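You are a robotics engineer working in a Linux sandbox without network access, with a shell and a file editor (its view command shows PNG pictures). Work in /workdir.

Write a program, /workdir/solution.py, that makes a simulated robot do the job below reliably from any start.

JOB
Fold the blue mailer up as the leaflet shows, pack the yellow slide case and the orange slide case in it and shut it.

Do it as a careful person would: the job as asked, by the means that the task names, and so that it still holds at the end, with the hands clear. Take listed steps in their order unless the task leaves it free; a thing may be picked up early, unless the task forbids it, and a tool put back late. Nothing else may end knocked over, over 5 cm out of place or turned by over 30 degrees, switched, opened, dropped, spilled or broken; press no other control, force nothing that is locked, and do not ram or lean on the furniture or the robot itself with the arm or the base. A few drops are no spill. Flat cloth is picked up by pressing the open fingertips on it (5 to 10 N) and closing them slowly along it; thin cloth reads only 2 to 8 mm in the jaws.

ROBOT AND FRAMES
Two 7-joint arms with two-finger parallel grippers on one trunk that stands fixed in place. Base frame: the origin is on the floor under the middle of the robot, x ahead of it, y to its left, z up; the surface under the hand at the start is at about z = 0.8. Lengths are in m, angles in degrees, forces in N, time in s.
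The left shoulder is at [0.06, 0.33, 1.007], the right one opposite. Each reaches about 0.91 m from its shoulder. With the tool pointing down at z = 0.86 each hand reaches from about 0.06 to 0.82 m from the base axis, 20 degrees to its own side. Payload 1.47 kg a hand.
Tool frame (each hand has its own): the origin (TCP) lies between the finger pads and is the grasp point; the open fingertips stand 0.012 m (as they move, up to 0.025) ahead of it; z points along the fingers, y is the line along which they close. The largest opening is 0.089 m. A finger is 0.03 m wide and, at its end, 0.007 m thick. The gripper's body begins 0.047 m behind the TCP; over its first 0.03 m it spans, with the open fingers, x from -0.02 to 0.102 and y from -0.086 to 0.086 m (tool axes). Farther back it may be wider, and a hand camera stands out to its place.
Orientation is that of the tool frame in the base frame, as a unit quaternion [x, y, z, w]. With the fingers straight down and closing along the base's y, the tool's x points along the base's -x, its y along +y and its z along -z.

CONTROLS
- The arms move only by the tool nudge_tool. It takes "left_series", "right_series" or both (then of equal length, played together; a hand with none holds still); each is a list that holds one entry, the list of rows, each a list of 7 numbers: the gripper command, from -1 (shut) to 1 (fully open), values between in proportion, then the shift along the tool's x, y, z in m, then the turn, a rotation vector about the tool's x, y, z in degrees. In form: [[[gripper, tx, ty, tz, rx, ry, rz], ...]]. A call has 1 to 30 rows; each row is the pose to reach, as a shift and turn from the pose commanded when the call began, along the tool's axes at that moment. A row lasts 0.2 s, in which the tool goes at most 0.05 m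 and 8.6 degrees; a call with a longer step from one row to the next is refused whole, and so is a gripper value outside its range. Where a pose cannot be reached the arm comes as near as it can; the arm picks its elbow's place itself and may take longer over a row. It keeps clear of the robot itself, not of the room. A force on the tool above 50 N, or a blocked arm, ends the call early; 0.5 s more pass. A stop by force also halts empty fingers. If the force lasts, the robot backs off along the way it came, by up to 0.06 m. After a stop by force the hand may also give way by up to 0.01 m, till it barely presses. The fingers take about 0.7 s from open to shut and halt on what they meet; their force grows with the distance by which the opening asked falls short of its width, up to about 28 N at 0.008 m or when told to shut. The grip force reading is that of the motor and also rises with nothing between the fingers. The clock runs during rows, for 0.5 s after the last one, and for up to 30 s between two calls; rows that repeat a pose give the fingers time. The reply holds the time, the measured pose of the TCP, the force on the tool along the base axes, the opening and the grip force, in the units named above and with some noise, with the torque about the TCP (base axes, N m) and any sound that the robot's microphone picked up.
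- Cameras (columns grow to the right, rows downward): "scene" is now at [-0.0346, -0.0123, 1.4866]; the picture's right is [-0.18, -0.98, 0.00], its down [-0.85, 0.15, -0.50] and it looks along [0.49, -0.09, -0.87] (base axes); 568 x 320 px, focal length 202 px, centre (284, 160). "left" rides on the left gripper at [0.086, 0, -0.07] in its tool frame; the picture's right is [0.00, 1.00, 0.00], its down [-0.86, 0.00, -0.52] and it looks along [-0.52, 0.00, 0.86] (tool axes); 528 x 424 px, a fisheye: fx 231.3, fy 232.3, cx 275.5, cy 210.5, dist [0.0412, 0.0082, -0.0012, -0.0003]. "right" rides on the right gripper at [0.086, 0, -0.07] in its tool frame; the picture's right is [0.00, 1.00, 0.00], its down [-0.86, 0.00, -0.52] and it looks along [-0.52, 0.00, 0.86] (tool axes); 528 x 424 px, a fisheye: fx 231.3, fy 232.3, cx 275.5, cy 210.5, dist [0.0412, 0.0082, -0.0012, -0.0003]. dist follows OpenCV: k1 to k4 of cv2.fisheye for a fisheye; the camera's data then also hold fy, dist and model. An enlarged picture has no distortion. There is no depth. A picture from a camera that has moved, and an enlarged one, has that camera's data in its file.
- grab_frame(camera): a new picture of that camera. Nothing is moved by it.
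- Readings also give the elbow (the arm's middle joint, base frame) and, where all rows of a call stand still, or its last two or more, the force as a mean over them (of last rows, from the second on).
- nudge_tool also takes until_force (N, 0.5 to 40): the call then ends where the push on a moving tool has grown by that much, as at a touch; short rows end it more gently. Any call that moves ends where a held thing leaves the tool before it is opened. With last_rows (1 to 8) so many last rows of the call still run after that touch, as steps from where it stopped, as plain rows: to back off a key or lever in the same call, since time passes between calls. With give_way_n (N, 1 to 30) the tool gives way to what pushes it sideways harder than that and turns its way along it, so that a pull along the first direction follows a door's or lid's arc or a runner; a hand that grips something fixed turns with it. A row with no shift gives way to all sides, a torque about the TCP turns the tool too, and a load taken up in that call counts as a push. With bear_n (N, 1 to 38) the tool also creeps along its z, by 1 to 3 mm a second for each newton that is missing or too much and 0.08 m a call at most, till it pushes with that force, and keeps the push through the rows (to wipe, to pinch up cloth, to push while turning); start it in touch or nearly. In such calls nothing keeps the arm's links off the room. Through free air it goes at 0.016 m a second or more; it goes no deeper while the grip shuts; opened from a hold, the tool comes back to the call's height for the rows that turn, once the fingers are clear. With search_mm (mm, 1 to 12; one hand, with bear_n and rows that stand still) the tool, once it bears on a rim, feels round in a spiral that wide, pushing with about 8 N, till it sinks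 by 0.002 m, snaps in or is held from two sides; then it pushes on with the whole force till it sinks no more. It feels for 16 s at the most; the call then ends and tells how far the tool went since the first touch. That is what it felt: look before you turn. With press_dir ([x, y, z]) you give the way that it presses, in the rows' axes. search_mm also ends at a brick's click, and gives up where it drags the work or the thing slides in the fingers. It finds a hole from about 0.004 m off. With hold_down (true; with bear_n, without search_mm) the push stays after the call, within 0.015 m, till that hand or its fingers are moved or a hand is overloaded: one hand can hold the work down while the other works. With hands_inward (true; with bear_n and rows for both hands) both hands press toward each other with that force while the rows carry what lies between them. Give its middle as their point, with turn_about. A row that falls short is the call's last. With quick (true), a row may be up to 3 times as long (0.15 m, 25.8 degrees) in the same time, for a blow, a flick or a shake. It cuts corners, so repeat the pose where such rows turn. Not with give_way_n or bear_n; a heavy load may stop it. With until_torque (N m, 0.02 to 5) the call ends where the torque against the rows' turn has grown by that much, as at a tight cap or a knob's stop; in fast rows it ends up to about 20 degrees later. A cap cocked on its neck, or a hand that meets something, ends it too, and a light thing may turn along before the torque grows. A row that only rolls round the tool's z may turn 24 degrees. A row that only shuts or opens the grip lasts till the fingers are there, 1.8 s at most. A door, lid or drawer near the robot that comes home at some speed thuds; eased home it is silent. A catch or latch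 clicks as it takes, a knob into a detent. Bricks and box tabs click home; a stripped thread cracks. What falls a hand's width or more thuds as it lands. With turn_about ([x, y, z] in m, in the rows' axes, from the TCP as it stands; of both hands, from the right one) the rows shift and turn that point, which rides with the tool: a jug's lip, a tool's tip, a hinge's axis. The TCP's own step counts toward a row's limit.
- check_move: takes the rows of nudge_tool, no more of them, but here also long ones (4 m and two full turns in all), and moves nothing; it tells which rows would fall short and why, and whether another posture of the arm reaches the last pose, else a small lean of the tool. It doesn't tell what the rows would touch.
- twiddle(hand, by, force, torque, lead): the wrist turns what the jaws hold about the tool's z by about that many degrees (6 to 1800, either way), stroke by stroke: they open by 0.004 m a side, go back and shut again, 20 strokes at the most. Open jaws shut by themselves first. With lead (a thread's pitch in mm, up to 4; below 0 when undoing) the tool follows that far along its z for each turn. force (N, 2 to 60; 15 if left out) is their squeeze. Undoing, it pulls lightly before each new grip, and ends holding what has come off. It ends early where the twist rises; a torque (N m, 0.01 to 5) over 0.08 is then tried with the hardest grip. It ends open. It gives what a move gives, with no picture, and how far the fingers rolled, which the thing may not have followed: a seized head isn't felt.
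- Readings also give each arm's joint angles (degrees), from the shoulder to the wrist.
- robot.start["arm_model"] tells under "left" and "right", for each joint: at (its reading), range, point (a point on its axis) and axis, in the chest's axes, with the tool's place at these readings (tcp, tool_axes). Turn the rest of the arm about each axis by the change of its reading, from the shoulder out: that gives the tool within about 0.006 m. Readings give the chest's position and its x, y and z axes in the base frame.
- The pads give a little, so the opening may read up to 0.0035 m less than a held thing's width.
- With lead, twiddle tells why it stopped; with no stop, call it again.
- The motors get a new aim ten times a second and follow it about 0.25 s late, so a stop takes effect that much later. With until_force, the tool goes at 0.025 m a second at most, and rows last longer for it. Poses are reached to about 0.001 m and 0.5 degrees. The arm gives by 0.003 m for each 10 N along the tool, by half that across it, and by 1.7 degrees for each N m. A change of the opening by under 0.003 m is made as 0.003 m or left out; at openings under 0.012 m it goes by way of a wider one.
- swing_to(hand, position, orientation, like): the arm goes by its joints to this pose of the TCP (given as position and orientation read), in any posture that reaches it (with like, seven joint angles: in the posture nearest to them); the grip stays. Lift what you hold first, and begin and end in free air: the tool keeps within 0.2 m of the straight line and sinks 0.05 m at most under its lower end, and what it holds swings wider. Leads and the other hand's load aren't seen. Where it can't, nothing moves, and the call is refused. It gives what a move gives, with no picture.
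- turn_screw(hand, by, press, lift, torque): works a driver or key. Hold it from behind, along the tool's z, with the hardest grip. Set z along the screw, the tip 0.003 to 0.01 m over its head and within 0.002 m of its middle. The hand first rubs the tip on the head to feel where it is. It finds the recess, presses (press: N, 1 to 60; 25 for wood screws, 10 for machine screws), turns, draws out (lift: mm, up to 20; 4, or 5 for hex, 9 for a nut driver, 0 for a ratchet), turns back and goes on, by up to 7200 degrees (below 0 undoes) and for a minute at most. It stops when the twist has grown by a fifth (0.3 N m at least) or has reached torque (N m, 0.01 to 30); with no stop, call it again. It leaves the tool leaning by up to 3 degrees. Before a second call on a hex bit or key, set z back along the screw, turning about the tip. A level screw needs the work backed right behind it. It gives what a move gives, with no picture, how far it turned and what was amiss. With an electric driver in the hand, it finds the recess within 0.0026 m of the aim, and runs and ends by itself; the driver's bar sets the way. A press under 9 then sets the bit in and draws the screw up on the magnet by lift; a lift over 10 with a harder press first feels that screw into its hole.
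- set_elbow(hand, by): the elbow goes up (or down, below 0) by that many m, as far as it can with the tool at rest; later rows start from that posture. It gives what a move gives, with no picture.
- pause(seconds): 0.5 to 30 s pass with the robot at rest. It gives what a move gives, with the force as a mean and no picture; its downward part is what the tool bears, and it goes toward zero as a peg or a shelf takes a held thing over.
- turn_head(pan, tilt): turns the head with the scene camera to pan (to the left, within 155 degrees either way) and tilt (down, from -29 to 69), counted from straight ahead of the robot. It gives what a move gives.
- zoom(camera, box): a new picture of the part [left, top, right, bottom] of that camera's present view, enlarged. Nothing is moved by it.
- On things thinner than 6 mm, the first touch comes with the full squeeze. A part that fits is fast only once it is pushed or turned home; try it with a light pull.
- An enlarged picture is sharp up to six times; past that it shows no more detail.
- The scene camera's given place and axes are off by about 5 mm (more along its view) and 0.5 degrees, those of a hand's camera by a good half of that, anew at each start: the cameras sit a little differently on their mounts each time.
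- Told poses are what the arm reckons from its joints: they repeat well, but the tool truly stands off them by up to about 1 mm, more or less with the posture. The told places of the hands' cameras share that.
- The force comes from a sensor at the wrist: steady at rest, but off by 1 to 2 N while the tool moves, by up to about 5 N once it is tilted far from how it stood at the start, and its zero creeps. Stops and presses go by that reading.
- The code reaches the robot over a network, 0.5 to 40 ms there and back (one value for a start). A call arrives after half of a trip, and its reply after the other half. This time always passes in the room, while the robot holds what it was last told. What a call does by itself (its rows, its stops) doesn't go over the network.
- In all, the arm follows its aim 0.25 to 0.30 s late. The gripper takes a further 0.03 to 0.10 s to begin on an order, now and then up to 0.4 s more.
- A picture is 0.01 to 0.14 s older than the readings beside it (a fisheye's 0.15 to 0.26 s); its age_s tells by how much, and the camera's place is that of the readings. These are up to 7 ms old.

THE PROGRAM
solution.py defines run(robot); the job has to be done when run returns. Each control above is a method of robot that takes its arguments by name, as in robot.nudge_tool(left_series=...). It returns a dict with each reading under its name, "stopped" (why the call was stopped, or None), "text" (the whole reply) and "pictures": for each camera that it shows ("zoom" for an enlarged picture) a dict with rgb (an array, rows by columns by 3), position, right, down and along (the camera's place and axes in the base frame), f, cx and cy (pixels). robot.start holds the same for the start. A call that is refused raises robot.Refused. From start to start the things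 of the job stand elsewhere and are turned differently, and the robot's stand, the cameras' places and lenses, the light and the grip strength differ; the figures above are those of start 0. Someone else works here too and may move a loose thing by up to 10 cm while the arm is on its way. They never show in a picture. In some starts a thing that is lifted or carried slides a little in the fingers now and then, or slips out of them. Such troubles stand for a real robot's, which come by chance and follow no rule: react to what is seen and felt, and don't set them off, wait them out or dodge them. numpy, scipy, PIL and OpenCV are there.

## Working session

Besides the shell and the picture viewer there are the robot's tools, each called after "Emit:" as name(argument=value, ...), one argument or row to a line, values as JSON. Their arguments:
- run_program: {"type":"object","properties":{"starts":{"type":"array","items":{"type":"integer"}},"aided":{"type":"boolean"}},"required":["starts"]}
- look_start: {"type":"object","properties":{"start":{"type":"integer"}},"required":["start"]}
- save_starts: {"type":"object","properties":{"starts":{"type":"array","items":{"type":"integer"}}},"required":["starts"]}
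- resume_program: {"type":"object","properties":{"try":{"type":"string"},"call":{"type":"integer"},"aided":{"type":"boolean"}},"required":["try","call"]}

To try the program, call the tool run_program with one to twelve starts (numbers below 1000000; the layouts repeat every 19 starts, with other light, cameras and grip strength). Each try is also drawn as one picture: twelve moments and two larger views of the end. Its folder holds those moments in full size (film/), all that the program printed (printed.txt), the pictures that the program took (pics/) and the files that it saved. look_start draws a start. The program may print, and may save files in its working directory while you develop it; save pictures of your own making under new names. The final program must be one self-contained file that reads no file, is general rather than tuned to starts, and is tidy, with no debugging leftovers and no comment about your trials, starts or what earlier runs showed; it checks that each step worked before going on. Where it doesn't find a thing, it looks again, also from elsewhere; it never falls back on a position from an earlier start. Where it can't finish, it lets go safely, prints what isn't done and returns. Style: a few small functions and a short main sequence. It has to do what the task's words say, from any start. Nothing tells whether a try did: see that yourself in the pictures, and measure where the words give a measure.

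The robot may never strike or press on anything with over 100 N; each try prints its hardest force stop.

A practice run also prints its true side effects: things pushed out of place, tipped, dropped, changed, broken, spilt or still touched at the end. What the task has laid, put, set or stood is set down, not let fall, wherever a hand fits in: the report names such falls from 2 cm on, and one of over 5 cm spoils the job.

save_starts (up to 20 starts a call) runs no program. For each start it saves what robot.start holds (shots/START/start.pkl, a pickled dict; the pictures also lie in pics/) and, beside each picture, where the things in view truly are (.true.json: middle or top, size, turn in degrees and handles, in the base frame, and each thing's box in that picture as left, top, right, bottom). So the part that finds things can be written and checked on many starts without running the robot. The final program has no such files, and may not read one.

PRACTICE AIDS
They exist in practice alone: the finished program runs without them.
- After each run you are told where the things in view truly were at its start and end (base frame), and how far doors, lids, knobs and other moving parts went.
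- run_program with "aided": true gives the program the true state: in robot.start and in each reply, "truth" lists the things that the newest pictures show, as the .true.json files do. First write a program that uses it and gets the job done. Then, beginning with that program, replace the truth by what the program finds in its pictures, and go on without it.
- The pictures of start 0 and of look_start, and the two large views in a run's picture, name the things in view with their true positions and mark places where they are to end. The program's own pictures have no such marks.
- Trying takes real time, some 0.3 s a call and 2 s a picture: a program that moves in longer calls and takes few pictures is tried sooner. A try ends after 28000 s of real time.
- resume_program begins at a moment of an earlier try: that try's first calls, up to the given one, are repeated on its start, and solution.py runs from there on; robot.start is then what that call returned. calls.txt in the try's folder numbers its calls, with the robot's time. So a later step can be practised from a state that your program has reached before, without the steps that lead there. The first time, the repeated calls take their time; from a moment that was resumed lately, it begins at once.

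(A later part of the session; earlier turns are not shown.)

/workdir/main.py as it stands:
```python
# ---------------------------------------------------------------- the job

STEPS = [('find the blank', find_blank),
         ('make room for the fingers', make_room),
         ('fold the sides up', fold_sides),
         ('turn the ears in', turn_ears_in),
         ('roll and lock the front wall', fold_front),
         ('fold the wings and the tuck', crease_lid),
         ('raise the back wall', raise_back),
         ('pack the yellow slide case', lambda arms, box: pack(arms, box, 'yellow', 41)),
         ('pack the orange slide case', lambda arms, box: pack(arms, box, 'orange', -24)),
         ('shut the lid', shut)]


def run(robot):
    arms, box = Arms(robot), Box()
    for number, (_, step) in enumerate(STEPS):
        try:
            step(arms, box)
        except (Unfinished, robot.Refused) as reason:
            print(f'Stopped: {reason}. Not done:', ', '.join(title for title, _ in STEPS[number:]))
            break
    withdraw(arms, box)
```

```bash
cd /workdir && wc -l core.py vision.py steps.py main.py && cat mk.py
```

```text
  153 core.py
  239 vision.py
  471 steps.py
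   23 main.py
  886 total
"""mk.py final | mk.py [first=N] [last=N] [at=TRY/CALL] [peek=a,b] [save=1] [custom=file]"""
import sys,glob
parts=[open(f).read().strip()+'\n' for f in ('core.py','vision.py','steps.py','main.py')]
src='\n\n'.join(parts)
if sys.argv[1:]!=['final']:
    o=dict(a.split('=') for a in sys.argv[1:]); state=None
    if 'at' in o:
        n,call=o['at'].split('/'); d=glob.glob(f'runs/{n}*')[0]
        t=[float(l.split()[1]) for l in open(d+'/calls.txt') if l.split()[0]==call][0]
        a=[x for x in map(eval,open(d+'/state.txt')) if x[0]<=t+0.06][-1]; print(d,t,a[0]); state=a[1]
    src+=f"\n\nORACLE={o.get('oracle',0)}\nSTATE={state!r}\nFIRST,LAST,SAVE,PEEK,CUSTOM={o.get('first',0)},{o.get('last',10)},{o.get('save',1)},{o.get('peek','').split(',')!r},None\n"+open('dbg.py').read()
    if 'custom' in o: src+=open(o['custom']).read()
open('solution.py','w').write(src)
```

```bash
cd /workdir && cat core.py
```

```text
"""Folds the blue mailer, packs the two slide cases in it and shuts it. Lengths in mm, angles in degrees.

The mailer's frame has its origin under the middle of the base, y toward the lid and x away from the robot.
A hand's pose is the array (x, y, z of the TCP, yaw, lean vector, finger gap).
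"""
import re

import cv2
import numpy as np
from scipy.optimize import least_squares
from scipy.spatial.transform import Rotation as Rot

X, Y, Z = np.eye(3)
OTHER = {'left': 'right', 'right': 'left'}
SIDE = {'left': 1, 'right': -1}
TRAVEL_HEIGHT = 135
ENOUGH_EDGE_POINTS = 38


class Unfinished(Exception):
    pass


# ---------------------------------------------------------------- arms

def turn(axis, degrees):
    return Rot.from_rotvec(np.radians(degrees) * np.asarray(axis, float))


def wrap(degrees, period=360):
    return (degrees + period / 2) % period - period / 2


def swing(flat, up, angle):
    """A panel's direction and its outer normal at a fold angle."""
    c, s = np.cos(np.radians(angle)), np.sin(np.radians(angle))
    return flat * c + up * s, flat * s - up * c


def attitude(yaw, lean):
    """Fingers down, turned by yaw, with the wrist leant toward the vector lean."""
    return turn(np.cross(Z, lean), 1) * turn(Z, yaw) * turn(Y, 180)


def tip_length(gap):
    return np.sqrt(55.0 ** 2 - (gap / 2 - 8) ** 2) - 29.4


def pose(point, yaw, lean, gap, pad=None):
    """Hand pose with the fingertips' middle at point, or the inner face of the finger on the side pad."""
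    hand = attitude(yaw, lean)
    tcp = point - tip_length(gap) * hand.apply(Z)
    if pad is not None:
        tcp = tcp - gap / 2 * np.sign(hand.apply(Y) @ pad) * hand.apply(Y)
    return np.r_[tcp, yaw, lean, gap]


def shifted(hand_pose, by):
    return hand_pose + np.r_[by, np.zeros(5)]


class Arms:
    """Keeps the poses that the hands were last told, and turns waypoints into rows."""

    def __init__(self, robot):
        self.robot, self.reply, self.clicks = robot, robot.start, 0
        self.mount = {camera: np.zeros(6) for camera in ('left', 'right', 'scene')}
        self.cast = {camera: np.ones(3) for camera in self.mount}
        self.zero = {hand: np.zeros(3) for hand in OTHER}
        self.aim = {hand: np.r_[np.zeros(7), self.gap(hand)] for hand in OTHER}
        self.aim = {hand: self.measured(hand) for hand in OTHER}

    def position(self, hand):
        return 1000 * np.array(self.reply[hand + '_position'])

    def gap(self, hand):
        return 1000 * self.reply[hand + '_finger_gap']

    def force(self, hand):
        return self.reply[hand + '_force'] - self.zero[hand]

    def measured(self, hand):
        reached, aim = Rot.from_quat(self.reply[hand + '_orientation']), self.aim[hand]
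        up = -reached.apply(Z)
        lean = np.r_[up[:2], 0] * np.degrees(1 / np.sinc(np.arccos(min(up[2], 1)) / np.pi))
        yaw = -(attitude(0, lean).inv() * reached).as_rotvec(degrees=True)[2]
        return np.r_[self.position(hand), aim[3] + wrap(yaw - aim[3]), lean, aim[7]]

    def rows(self, hand, poses):
        start = self.aim[hand]
        back = attitude(start[3], start[4:7]).inv()
        return [np.r_[np.clip(p[7] / 44.5 - 1, -1, 1), back.apply(p[:3] - start[:3]) / 1000,
                      (back * attitude(p[3], p[4:7])).as_rotvec(degrees=True)].tolist() for p in poses]

    def plan(self, ways, step):
        """Equally many poses for each hand, at most step apart, through the waypoints."""
        now, path = self.aim, {hand: [] for hand in ways}
        for i in range(max(map(len, ways.values()))):
            goal = {hand: way[min(i, len(way) - 1)] for hand, way in ways.items()}
            size = max(max(np.linalg.norm(c[:3]) / step, (abs(c[3]) + np.linalg.norm(c[4:7])) / 8.4)
                       for c in (goal[hand] - now[hand] for hand in ways))
            for hand in ways:
                path[hand] += list(np.linspace(now[hand], goal[hand], int(size) + 2)[1:])
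            now = goal
        return path

    def move(self, ways, step=40, rest=0, **options):
        """Leads the hands through their waypoints, and tells whether nothing stopped them."""
        path = {hand: poses + poses[-1:] * rest for hand, poses in self.plan(ways, step).items()}
        while any(path.values()):
            part = {hand: poses[:30] for hand, poses in path.items()}
            self.reply = self.robot.nudge_tool(**{h + '_series': [self.rows(h, p)] for h, p in part.items()}, **options)
            self.clicks += ' '.join(re.findall('heard:.*', self.reply['text'])).count('click')
            stop = self.reply['stopped']
            row = int((re.findall(r'row (\d+)', stop) or [1])[0]) if stop else 30
            self.aim.update({hand: poses[:row][-1] for hand, poses in part.items()})
            path = {hand: poses[row:] or poses[-1:] * bool(stop) for hand, poses in path.items()}
            if stop:  # A stop makes both hands' measured poses their aims, so a holding hand must press anew.
                idle = {hand: [self.aim[hand]] for hand in OTHER if hand not in path}
                self.aim = {hand: self.measured(hand) for hand in OTHER}
                if 'left the tool' not in stop:
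                    return False
                path = self.plan({**idle, **path}, step)
        return True

    def raise_elbow(self, hand, goal):
        """Swings the arm to goal with the elbow on top, if it has drifted to where the shoulder's range runs out."""
        first, _, third, elbow, _, wrist, roll = self.reply[hand + '_joint angles']
        if abs(third) > 30:
            self.reply = self.robot.swing_to(hand=hand, position=(goal[:3] / 1000).tolist(),
                                             orientation=attitude(goal[3], goal[4:7]).as_quat().tolist(),
                                             like=[first + third, 0, 0, elbow, 0, wrist, roll])

    def shift(self, hand, by, step=3, **options):
        return self.move({hand: [shifted(self.aim[hand], by)]}, step, **options)

    def press(self, hand, force):
        """Bears down with the force, and keeps the push straight."""
        for share in (0.5, 0.8, 1, 1, 1):
            excess = self.force(hand) - share * force * Z
            if np.linalg.norm(excess) > 3:
                self.shift(hand, excess * (0.4, 0.3, 0.42))
        if self.force(hand)[2] < force / 2:
            raise Unfinished('the holding hand does not bear on the mailer')

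    def settle(self, hand, limit):
        """Makes up for the arm's give, with no more force than limit."""
        goal = self.aim[hand][:3]
        for _ in range(5):
            short = goal - self.position(hand)
            if np.linalg.norm(short) < 1.2 or np.linalg.norm(self.force(hand)) > limit:
                break
            self.shift(hand, short * min(1, 3.5 / np.linalg.norm(short)))
```

```bash
cd /workdir && cat vision.py
```

```text
# ---------------------------------------------------------------- shapes

def mirrored(half):
    return half + [(-x, y) for x, y in half[::-1]]


# Panels of the blank: parent, direction away from the crease, distance of the crease, outline.
PANELS = {
    'base': (None, X, 0, mirrored([(76.5, -76.5), (76.5, 76.5)])),
    'front wall': ('base', -Y, 76.5, mirrored([(78, -121.5), (78, -76.5)])),
    'wall top': ('front wall', -Y, 121.5, mirrored([(74, -128), (74, -121.5)])),
    'inner wall': ('wall top', -Y, 128, mirrored([(71, -172), (74, -128)])),
    'back wall': ('base', Y, 76.5, mirrored([(76.5, 76.5), (76.5, 122)])),
    'lid': ('back wall', Y, 122, mirrored([(72, 122), (72, 264.5)])),
    'tuck': ('lid', Y, 264.5, mirrored([(67, 264.5), (55, 301)]))}
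ENDS = {'near': -1, 'far': 1}
PANELS.update({
    f'{end} {part}': (parent, flat, crease, [(sign * x, y) for x, y in corners[::sign]])
    for end, sign in ENDS.items() for part, parent, flat, crease, corners in (
        ('side', 'base', sign * X, 76.5, [(76.5, -74), (121.5, -74), (121.5, 74), (76.5, 74)]),
        ('back ear', end + ' side', Y, 74, [(80, 74), (120, 74), (120, 105), (110, 125.5), (80, 125.5)]),
        ('front ear', end + ' side', -Y, 73.5, [(80, -132), (110, -132), (120, -113), (120, -73.5), (80, -73.5)]),
        ('wing', 'lid', sign * X, 72, [(72, 129), (88, 138), (101, 152), (108.5, 168), (108.5, 243), (72, 257)]))})
CASE = np.array([103, 54, 17])


def mailer_faces(place, angles):
    """Both faces of every panel, each anticlockwise seen from outside; place is x, y, z, yaw."""
    frames, faces = {None: (turn(Z, place[3]).as_matrix(), place[:3] + 1.5 * Z)}, []
    for name, (parent, flat, crease, corners) in PANELS.items():
        axes, origin = frames[parent]
        fold = cv2.Rodrigues(np.radians(angles.get(name, 0)) * np.array([flat[1], -flat[0], 0]))[0]
        axes, origin = frames[name] = axes @ fold, origin + axes @ (flat - fold @ flat) * crease
        middle = origin + np.array(corners) @ axes.T[:2]
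        faces += [middle + 1.5 * axes[:, 2], middle[::-1] - 1.5 * axes[:, 2]]
    return faces


def case_faces(case):
    """The faces of a slide case, given as x, y, z, yaw and the x and y of its lean."""
    top = np.array([(1, 1, 1), (-1, 1, 1), (-1, -1, 1), (1, -1, 1)]) / 2
    cube = [np.roll(face, axis, 1) for face in (top, top[::-1] - Z) for axis in range(3)]
    return list(attitude(case[3], np.r_[case[4:], 0]).apply(np.vstack(cube) * CASE).reshape(6, 4, 3) + case[:3])


class Box:
    """What is known of the mailer: its place and the angles of its creases."""

    def __init__(self):
        self.place, self.angles = np.array([400, 0, 815.0, 0]), dict.fromkeys(list(PANELS)[1:], 0.0)

    def way(self, vector):
        return turn(Z, self.place[3]).apply(vector)

    def at(self, points):
        return self.place[:3] + self.way(points)

    def local(self, points):
        return turn(Z, -self.place[3]).apply(points - self.place[:3])

    def pose(self, point, yaw, lean=0 * Z, gap=0, pad=None):
        return pose(self.at(point), yaw + self.place[3], self.way(lean), gap, None if pad is None else self.way(pad))


# ---------------------------------------------------------------- sight

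def tint(rgb, cast, colour):
    """How strongly each pixel has the colour, whatever its brightness; from 0.25 on it counts."""
    rgb = cv2.GaussianBlur(rgb.astype(np.float32), (0, 0), 0.7)
    r, g, b = cv2.split(np.float32(rgb / cast))
    if colour == 'blue':
        return np.maximum(0, (b - r) / (b + r + 20))
    red, green, bright = (r - g) / (r + g + 20), (g - b) / (g + b + 20), np.clip(r / 40 - 1.75, 0, 1)
    if colour == 'yellow':
        hue = 6 * green - 9 * red - 60 * np.maximum(0, 0.07 - red) * (rgb[..., 0] < 240)
    else:
        hue = 8 * red - 1.2 * green - 0.8 - 15 * np.maximum(0, 0.3 * red - green)
    return bright * np.maximum(0, hue)


class View:
    """One colour of a picture; mount is the shift and turn by which the camera is off its told place."""

    def __init__(self, picture, colour, mount, cast):
        self.picture, self.tint, self.mount = picture, tint(picture['rgb'], cast, colour), mount

    def camera(self):
        axes = np.array([self.picture[key] for key in ('right', 'down', 'along')])
        eye = 1000 * self.picture['position'] + self.mount[:3] @ axes
        return eye, cv2.Rodrigues(np.radians(self.mount[3:]))[0] @ axes

    def project(self, points):
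        lens, (eye, axes) = self.picture, self.camera()
        seen = (points - eye) @ axes.T
        off = np.linalg.norm(seen[..., :2], axis=-1, keepdims=True) + 1e-9
        angle = np.minimum(np.arctan2(off, seen[..., 2:]), 1.55)
        radius = angle * np.polyval([*lens['dist'][::-1], 1], angle ** 2) if 'dist' in lens else np.tan(angle)
        return seen[..., :2] / off * radius * (lens['f'], lens.get('fy', lens['f'])) + (lens['cx'], lens['cy']) - 0.5

    def read(self, pixels):
        return cv2.remap(self.tint, pixels.astype(np.float32), None, cv2.INTER_LINEAR)

    def cast(self, points):
        """The camera's colour cast, judged by points that are grey."""
        colours = cv2.remap(self.picture['rgb'], np.float32(self.project(points)[None]), None, cv2.INTER_LINEAR)[0]
        grey = np.median(colours[colours.min(1) > 30], axis=0)
        return grey / grey.mean()

    def share(self, points):
        return (self.read(self.project(points)[None]) > 0.25).mean()


def grid(ranges):
    return np.mgrid[ranges].reshape(3, -1).T


def look(arms, colour, cameras=OTHER):
    return [View(arms.robot.grab_frame(camera=c)['pictures'][c], colour, arms.mount[c], arms.cast[c]) for c in cameras]


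def hidden(points, eye, faces):
    """Which of the points lie behind one of the faces."""
    covered, rays = np.zeros(len(points), bool), points - eye
    for face, normal in faces:
        share = (face[0] - eye) @ normal / (rays @ normal - 1e-9)
        inward = np.cross(normal, np.roll(face, -1, 0) - face)
        within = (eye + share[:, None] * rays) @ inward.T > (face * inward).sum(1)
        covered |= within.all(1) & (share > 0) & (share < 0.995)
    return covered


def outline(view, faces):
    """Points along the visible edges: their blends of the corners, their pixels, and the way into their faces."""
    corners, eye = np.vstack(faces), view.camera()[0]
    unit, blends, facing, first = np.eye(len(corners)), [np.zeros((0, 2, len(corners)))], [], 0
    for face in faces:
        normal, ray = np.cross(face[1] - face[0], face[2] - face[1]), eye - face.mean(0)
        slant = normal @ ray / np.linalg.norm(normal) / np.linalg.norm(ray)
        if slant > 0:
            facing.append((face, normal))
        if not 0 < slant < 0.08:
            for a, b in zip(first + np.arange(len(face)), first + np.roll(np.arange(len(face)), -1)):
                shares = np.linspace(0, 1, int(np.linalg.norm(corners[b] - corners[a]) / 5) + 1)[1:-1]
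                blends.append(unit[a] + (shares[:, None] + (0, 0.01))[..., None] * (unit[b] - unit[a]))
        first += len(face)
    blends = np.concatenate(blends)
    pixels, ahead = view.project(blends @ corners).transpose(1, 0, 2)
    inward = (ahead - pixels)[:, ::-1] * (1, -1)
    inward /= np.linalg.norm(inward, axis=1, keepdims=True) + 1e-9
    shown = ~hidden(blends[:, 0] @ corners, eye, facing) & ((pixels > 5) & (pixels + 5 < view.tint.shape[::-1])).all(1)
    return blends[shown, 0], pixels[shown], inward[shown]


def edges(view, faces, reach):
    """The outline, moved to where the colour begins within reach pixels of it."""
    blends, pixels, inward = outline(view, faces)
    if not len(pixels):
        return blends, pixels, inward
    steps = np.arange(-reach, reach + 0.1, 0.5)
    inner, outer = (view.read(pixels[:, None] + (steps[:, None] + off) * inward[:, None]) for off in (1.5, -1.5))
    rise = np.maximum(inner - outer, 0) * (inner > 0.25)
    best = steps[np.argmax(rise * (1 - 0.4 * abs(steps) / reach), axis=1)]
    near = rise ** 4 * (abs(steps - best[:, None]) <= 1.5) + 1e-12
    found = (near.max(1) > 0.12 ** 4) & (abs(best) < reach)
    return blends[found], (pixels + (near @ steps / near.sum(1))[:, None] * inward)[found], inward[found]


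def agreement(views, faces):
    """How long a stretch of the colour's edges the outline lies on, in steps of 8 pixels."""
    return sum(len(np.unique(edges(view, faces, 2)[1] // 8, axis=0)) for view in views)


def fit(views, shape, guess, spread, reaches=(10, 6, 4, 3)):
    """The values, within about spread of guess, at which the faces shape(values) match the views."""
    def values(change):
        return guess + change @ np.diag(spread)[spread > 0]

    def misses(change):
        corners = np.vstack(shape(values(change)))
        off = np.concatenate([((view.project(blends @ corners) - pixels) * inward).sum(1)
                              for view, (blends, pixels, inward) in zip(views, found)])
        return np.r_[np.sign(off) * reach / 5 * np.sqrt(np.log1p((5 * off / reach) ** 2)), change]
    change = np.zeros((spread > 0).sum())
    for reach in reaches:
        faces = shape(values(change))
        found = [edges(view, faces, reach) for view in views]
        change = least_squares(misses, change, max_nfev=8).x
    return values(change)


def search(views, faces, height, yaws):
    """Scans the table for the footprint of the faces; gives x, y, z, yaw and the share that has the colour."""
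    table = np.stack(np.mgrid[100:850:4, -700:800:4, height:height + 1:2], -1)[:, :, 0]
    plan = np.max([view.read(view.project(table)) for view in views], 0)
    plan = cv2.morphologyEx(np.clip(4 * plan - 0.4, 0, 1), cv2.MORPH_CLOSE, np.ones((11, 11)))
    half, best = int(abs(np.vstack(faces)).max() / 3) + 5, (-np.inf,)
    for yaw in yaws:
        stamp = np.zeros((2 * half + 1,) * 2, np.float32)
        for face in faces:
            cv2.fillConvexPoly(stamp, np.rint(turn(Z, yaw).apply(face)[:, 1::-1] / 4 + half).astype(np.int32), 1)
        score = cv2.filter2D(plan, -1, (2 * stamp - cv2.dilate(stamp, np.ones((7, 7)))) / stamp.sum())
        best = max(best, (score.max(), *table.reshape(-1, 3)[score.argmax()], yaw))
    return np.array(best[1:], float), best[0]


def best_shift(view, faces):
    """The level shift that lays the outline best on the colour's edges, and how well it does."""
    blends, _, inward = outline(view, faces)
    shifts = grid(np.s_[-110:111:5, -110:111:5, 0:1])
    pixels = view.project(blends @ np.vstack(faces) + shifts[:, None])
    score = np.clip(view.read(pixels + 3 * inward) - view.read(pixels - 3 * inward), 0, 0.3).sum(1)
    return score.max(), shifts[score.argmax()].tolist()


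def survey(box, views, *creases):
    """Measures the mailer's place and the named creases' angles; tells whether the views show the mailer."""
    def shape(values):
        return mailer_faces(values[:4], dict(zip(box.angles, values[4:])))

    def score(values):
        return agreement(views, shape(values)) / len(views)

    def refined(values, slide, reaches):
        play = [8 if name in creases else 0.7 * (angle > 20) for name, angle in box.angles.items()]
        return fit(views, shape, values, np.r_[slide, slide, 0, slide / 4, play], reaches)
    angles = list(box.angles.values())
    (_, shift), yaw = max((best_shift(views[0], mailer_faces(box.place + (0, 0, 0, yaw), box.angles)), yaw)
                          for yaw in range(-20, 21, 4))
    kept, moved = (refined(np.r_[box.place + by, angles], 5, (10, 6, 4)) for by in (0, np.r_[shift, yaw]))
    values = moved if score(moved) > 1.2 * score(kept) else kept
    for name in creases:
        index = 4 + list(box.angles).index(name)
        trials = [np.r_[values[:index], angle, values[index + 1:]] for angle in range(-18, 121, 3)]
        values = max([values] + trials, key=lambda trial: score(trial) - abs(trial[index] - box.angles[name]) / 6)
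    values = refined(values, 2, (6, 3))
    if score(values) < ENOUGH_EDGE_POINTS:
        return False
    box.place, box.angles = values[:4], dict(zip(box.angles, values[4:]))
    return True
```

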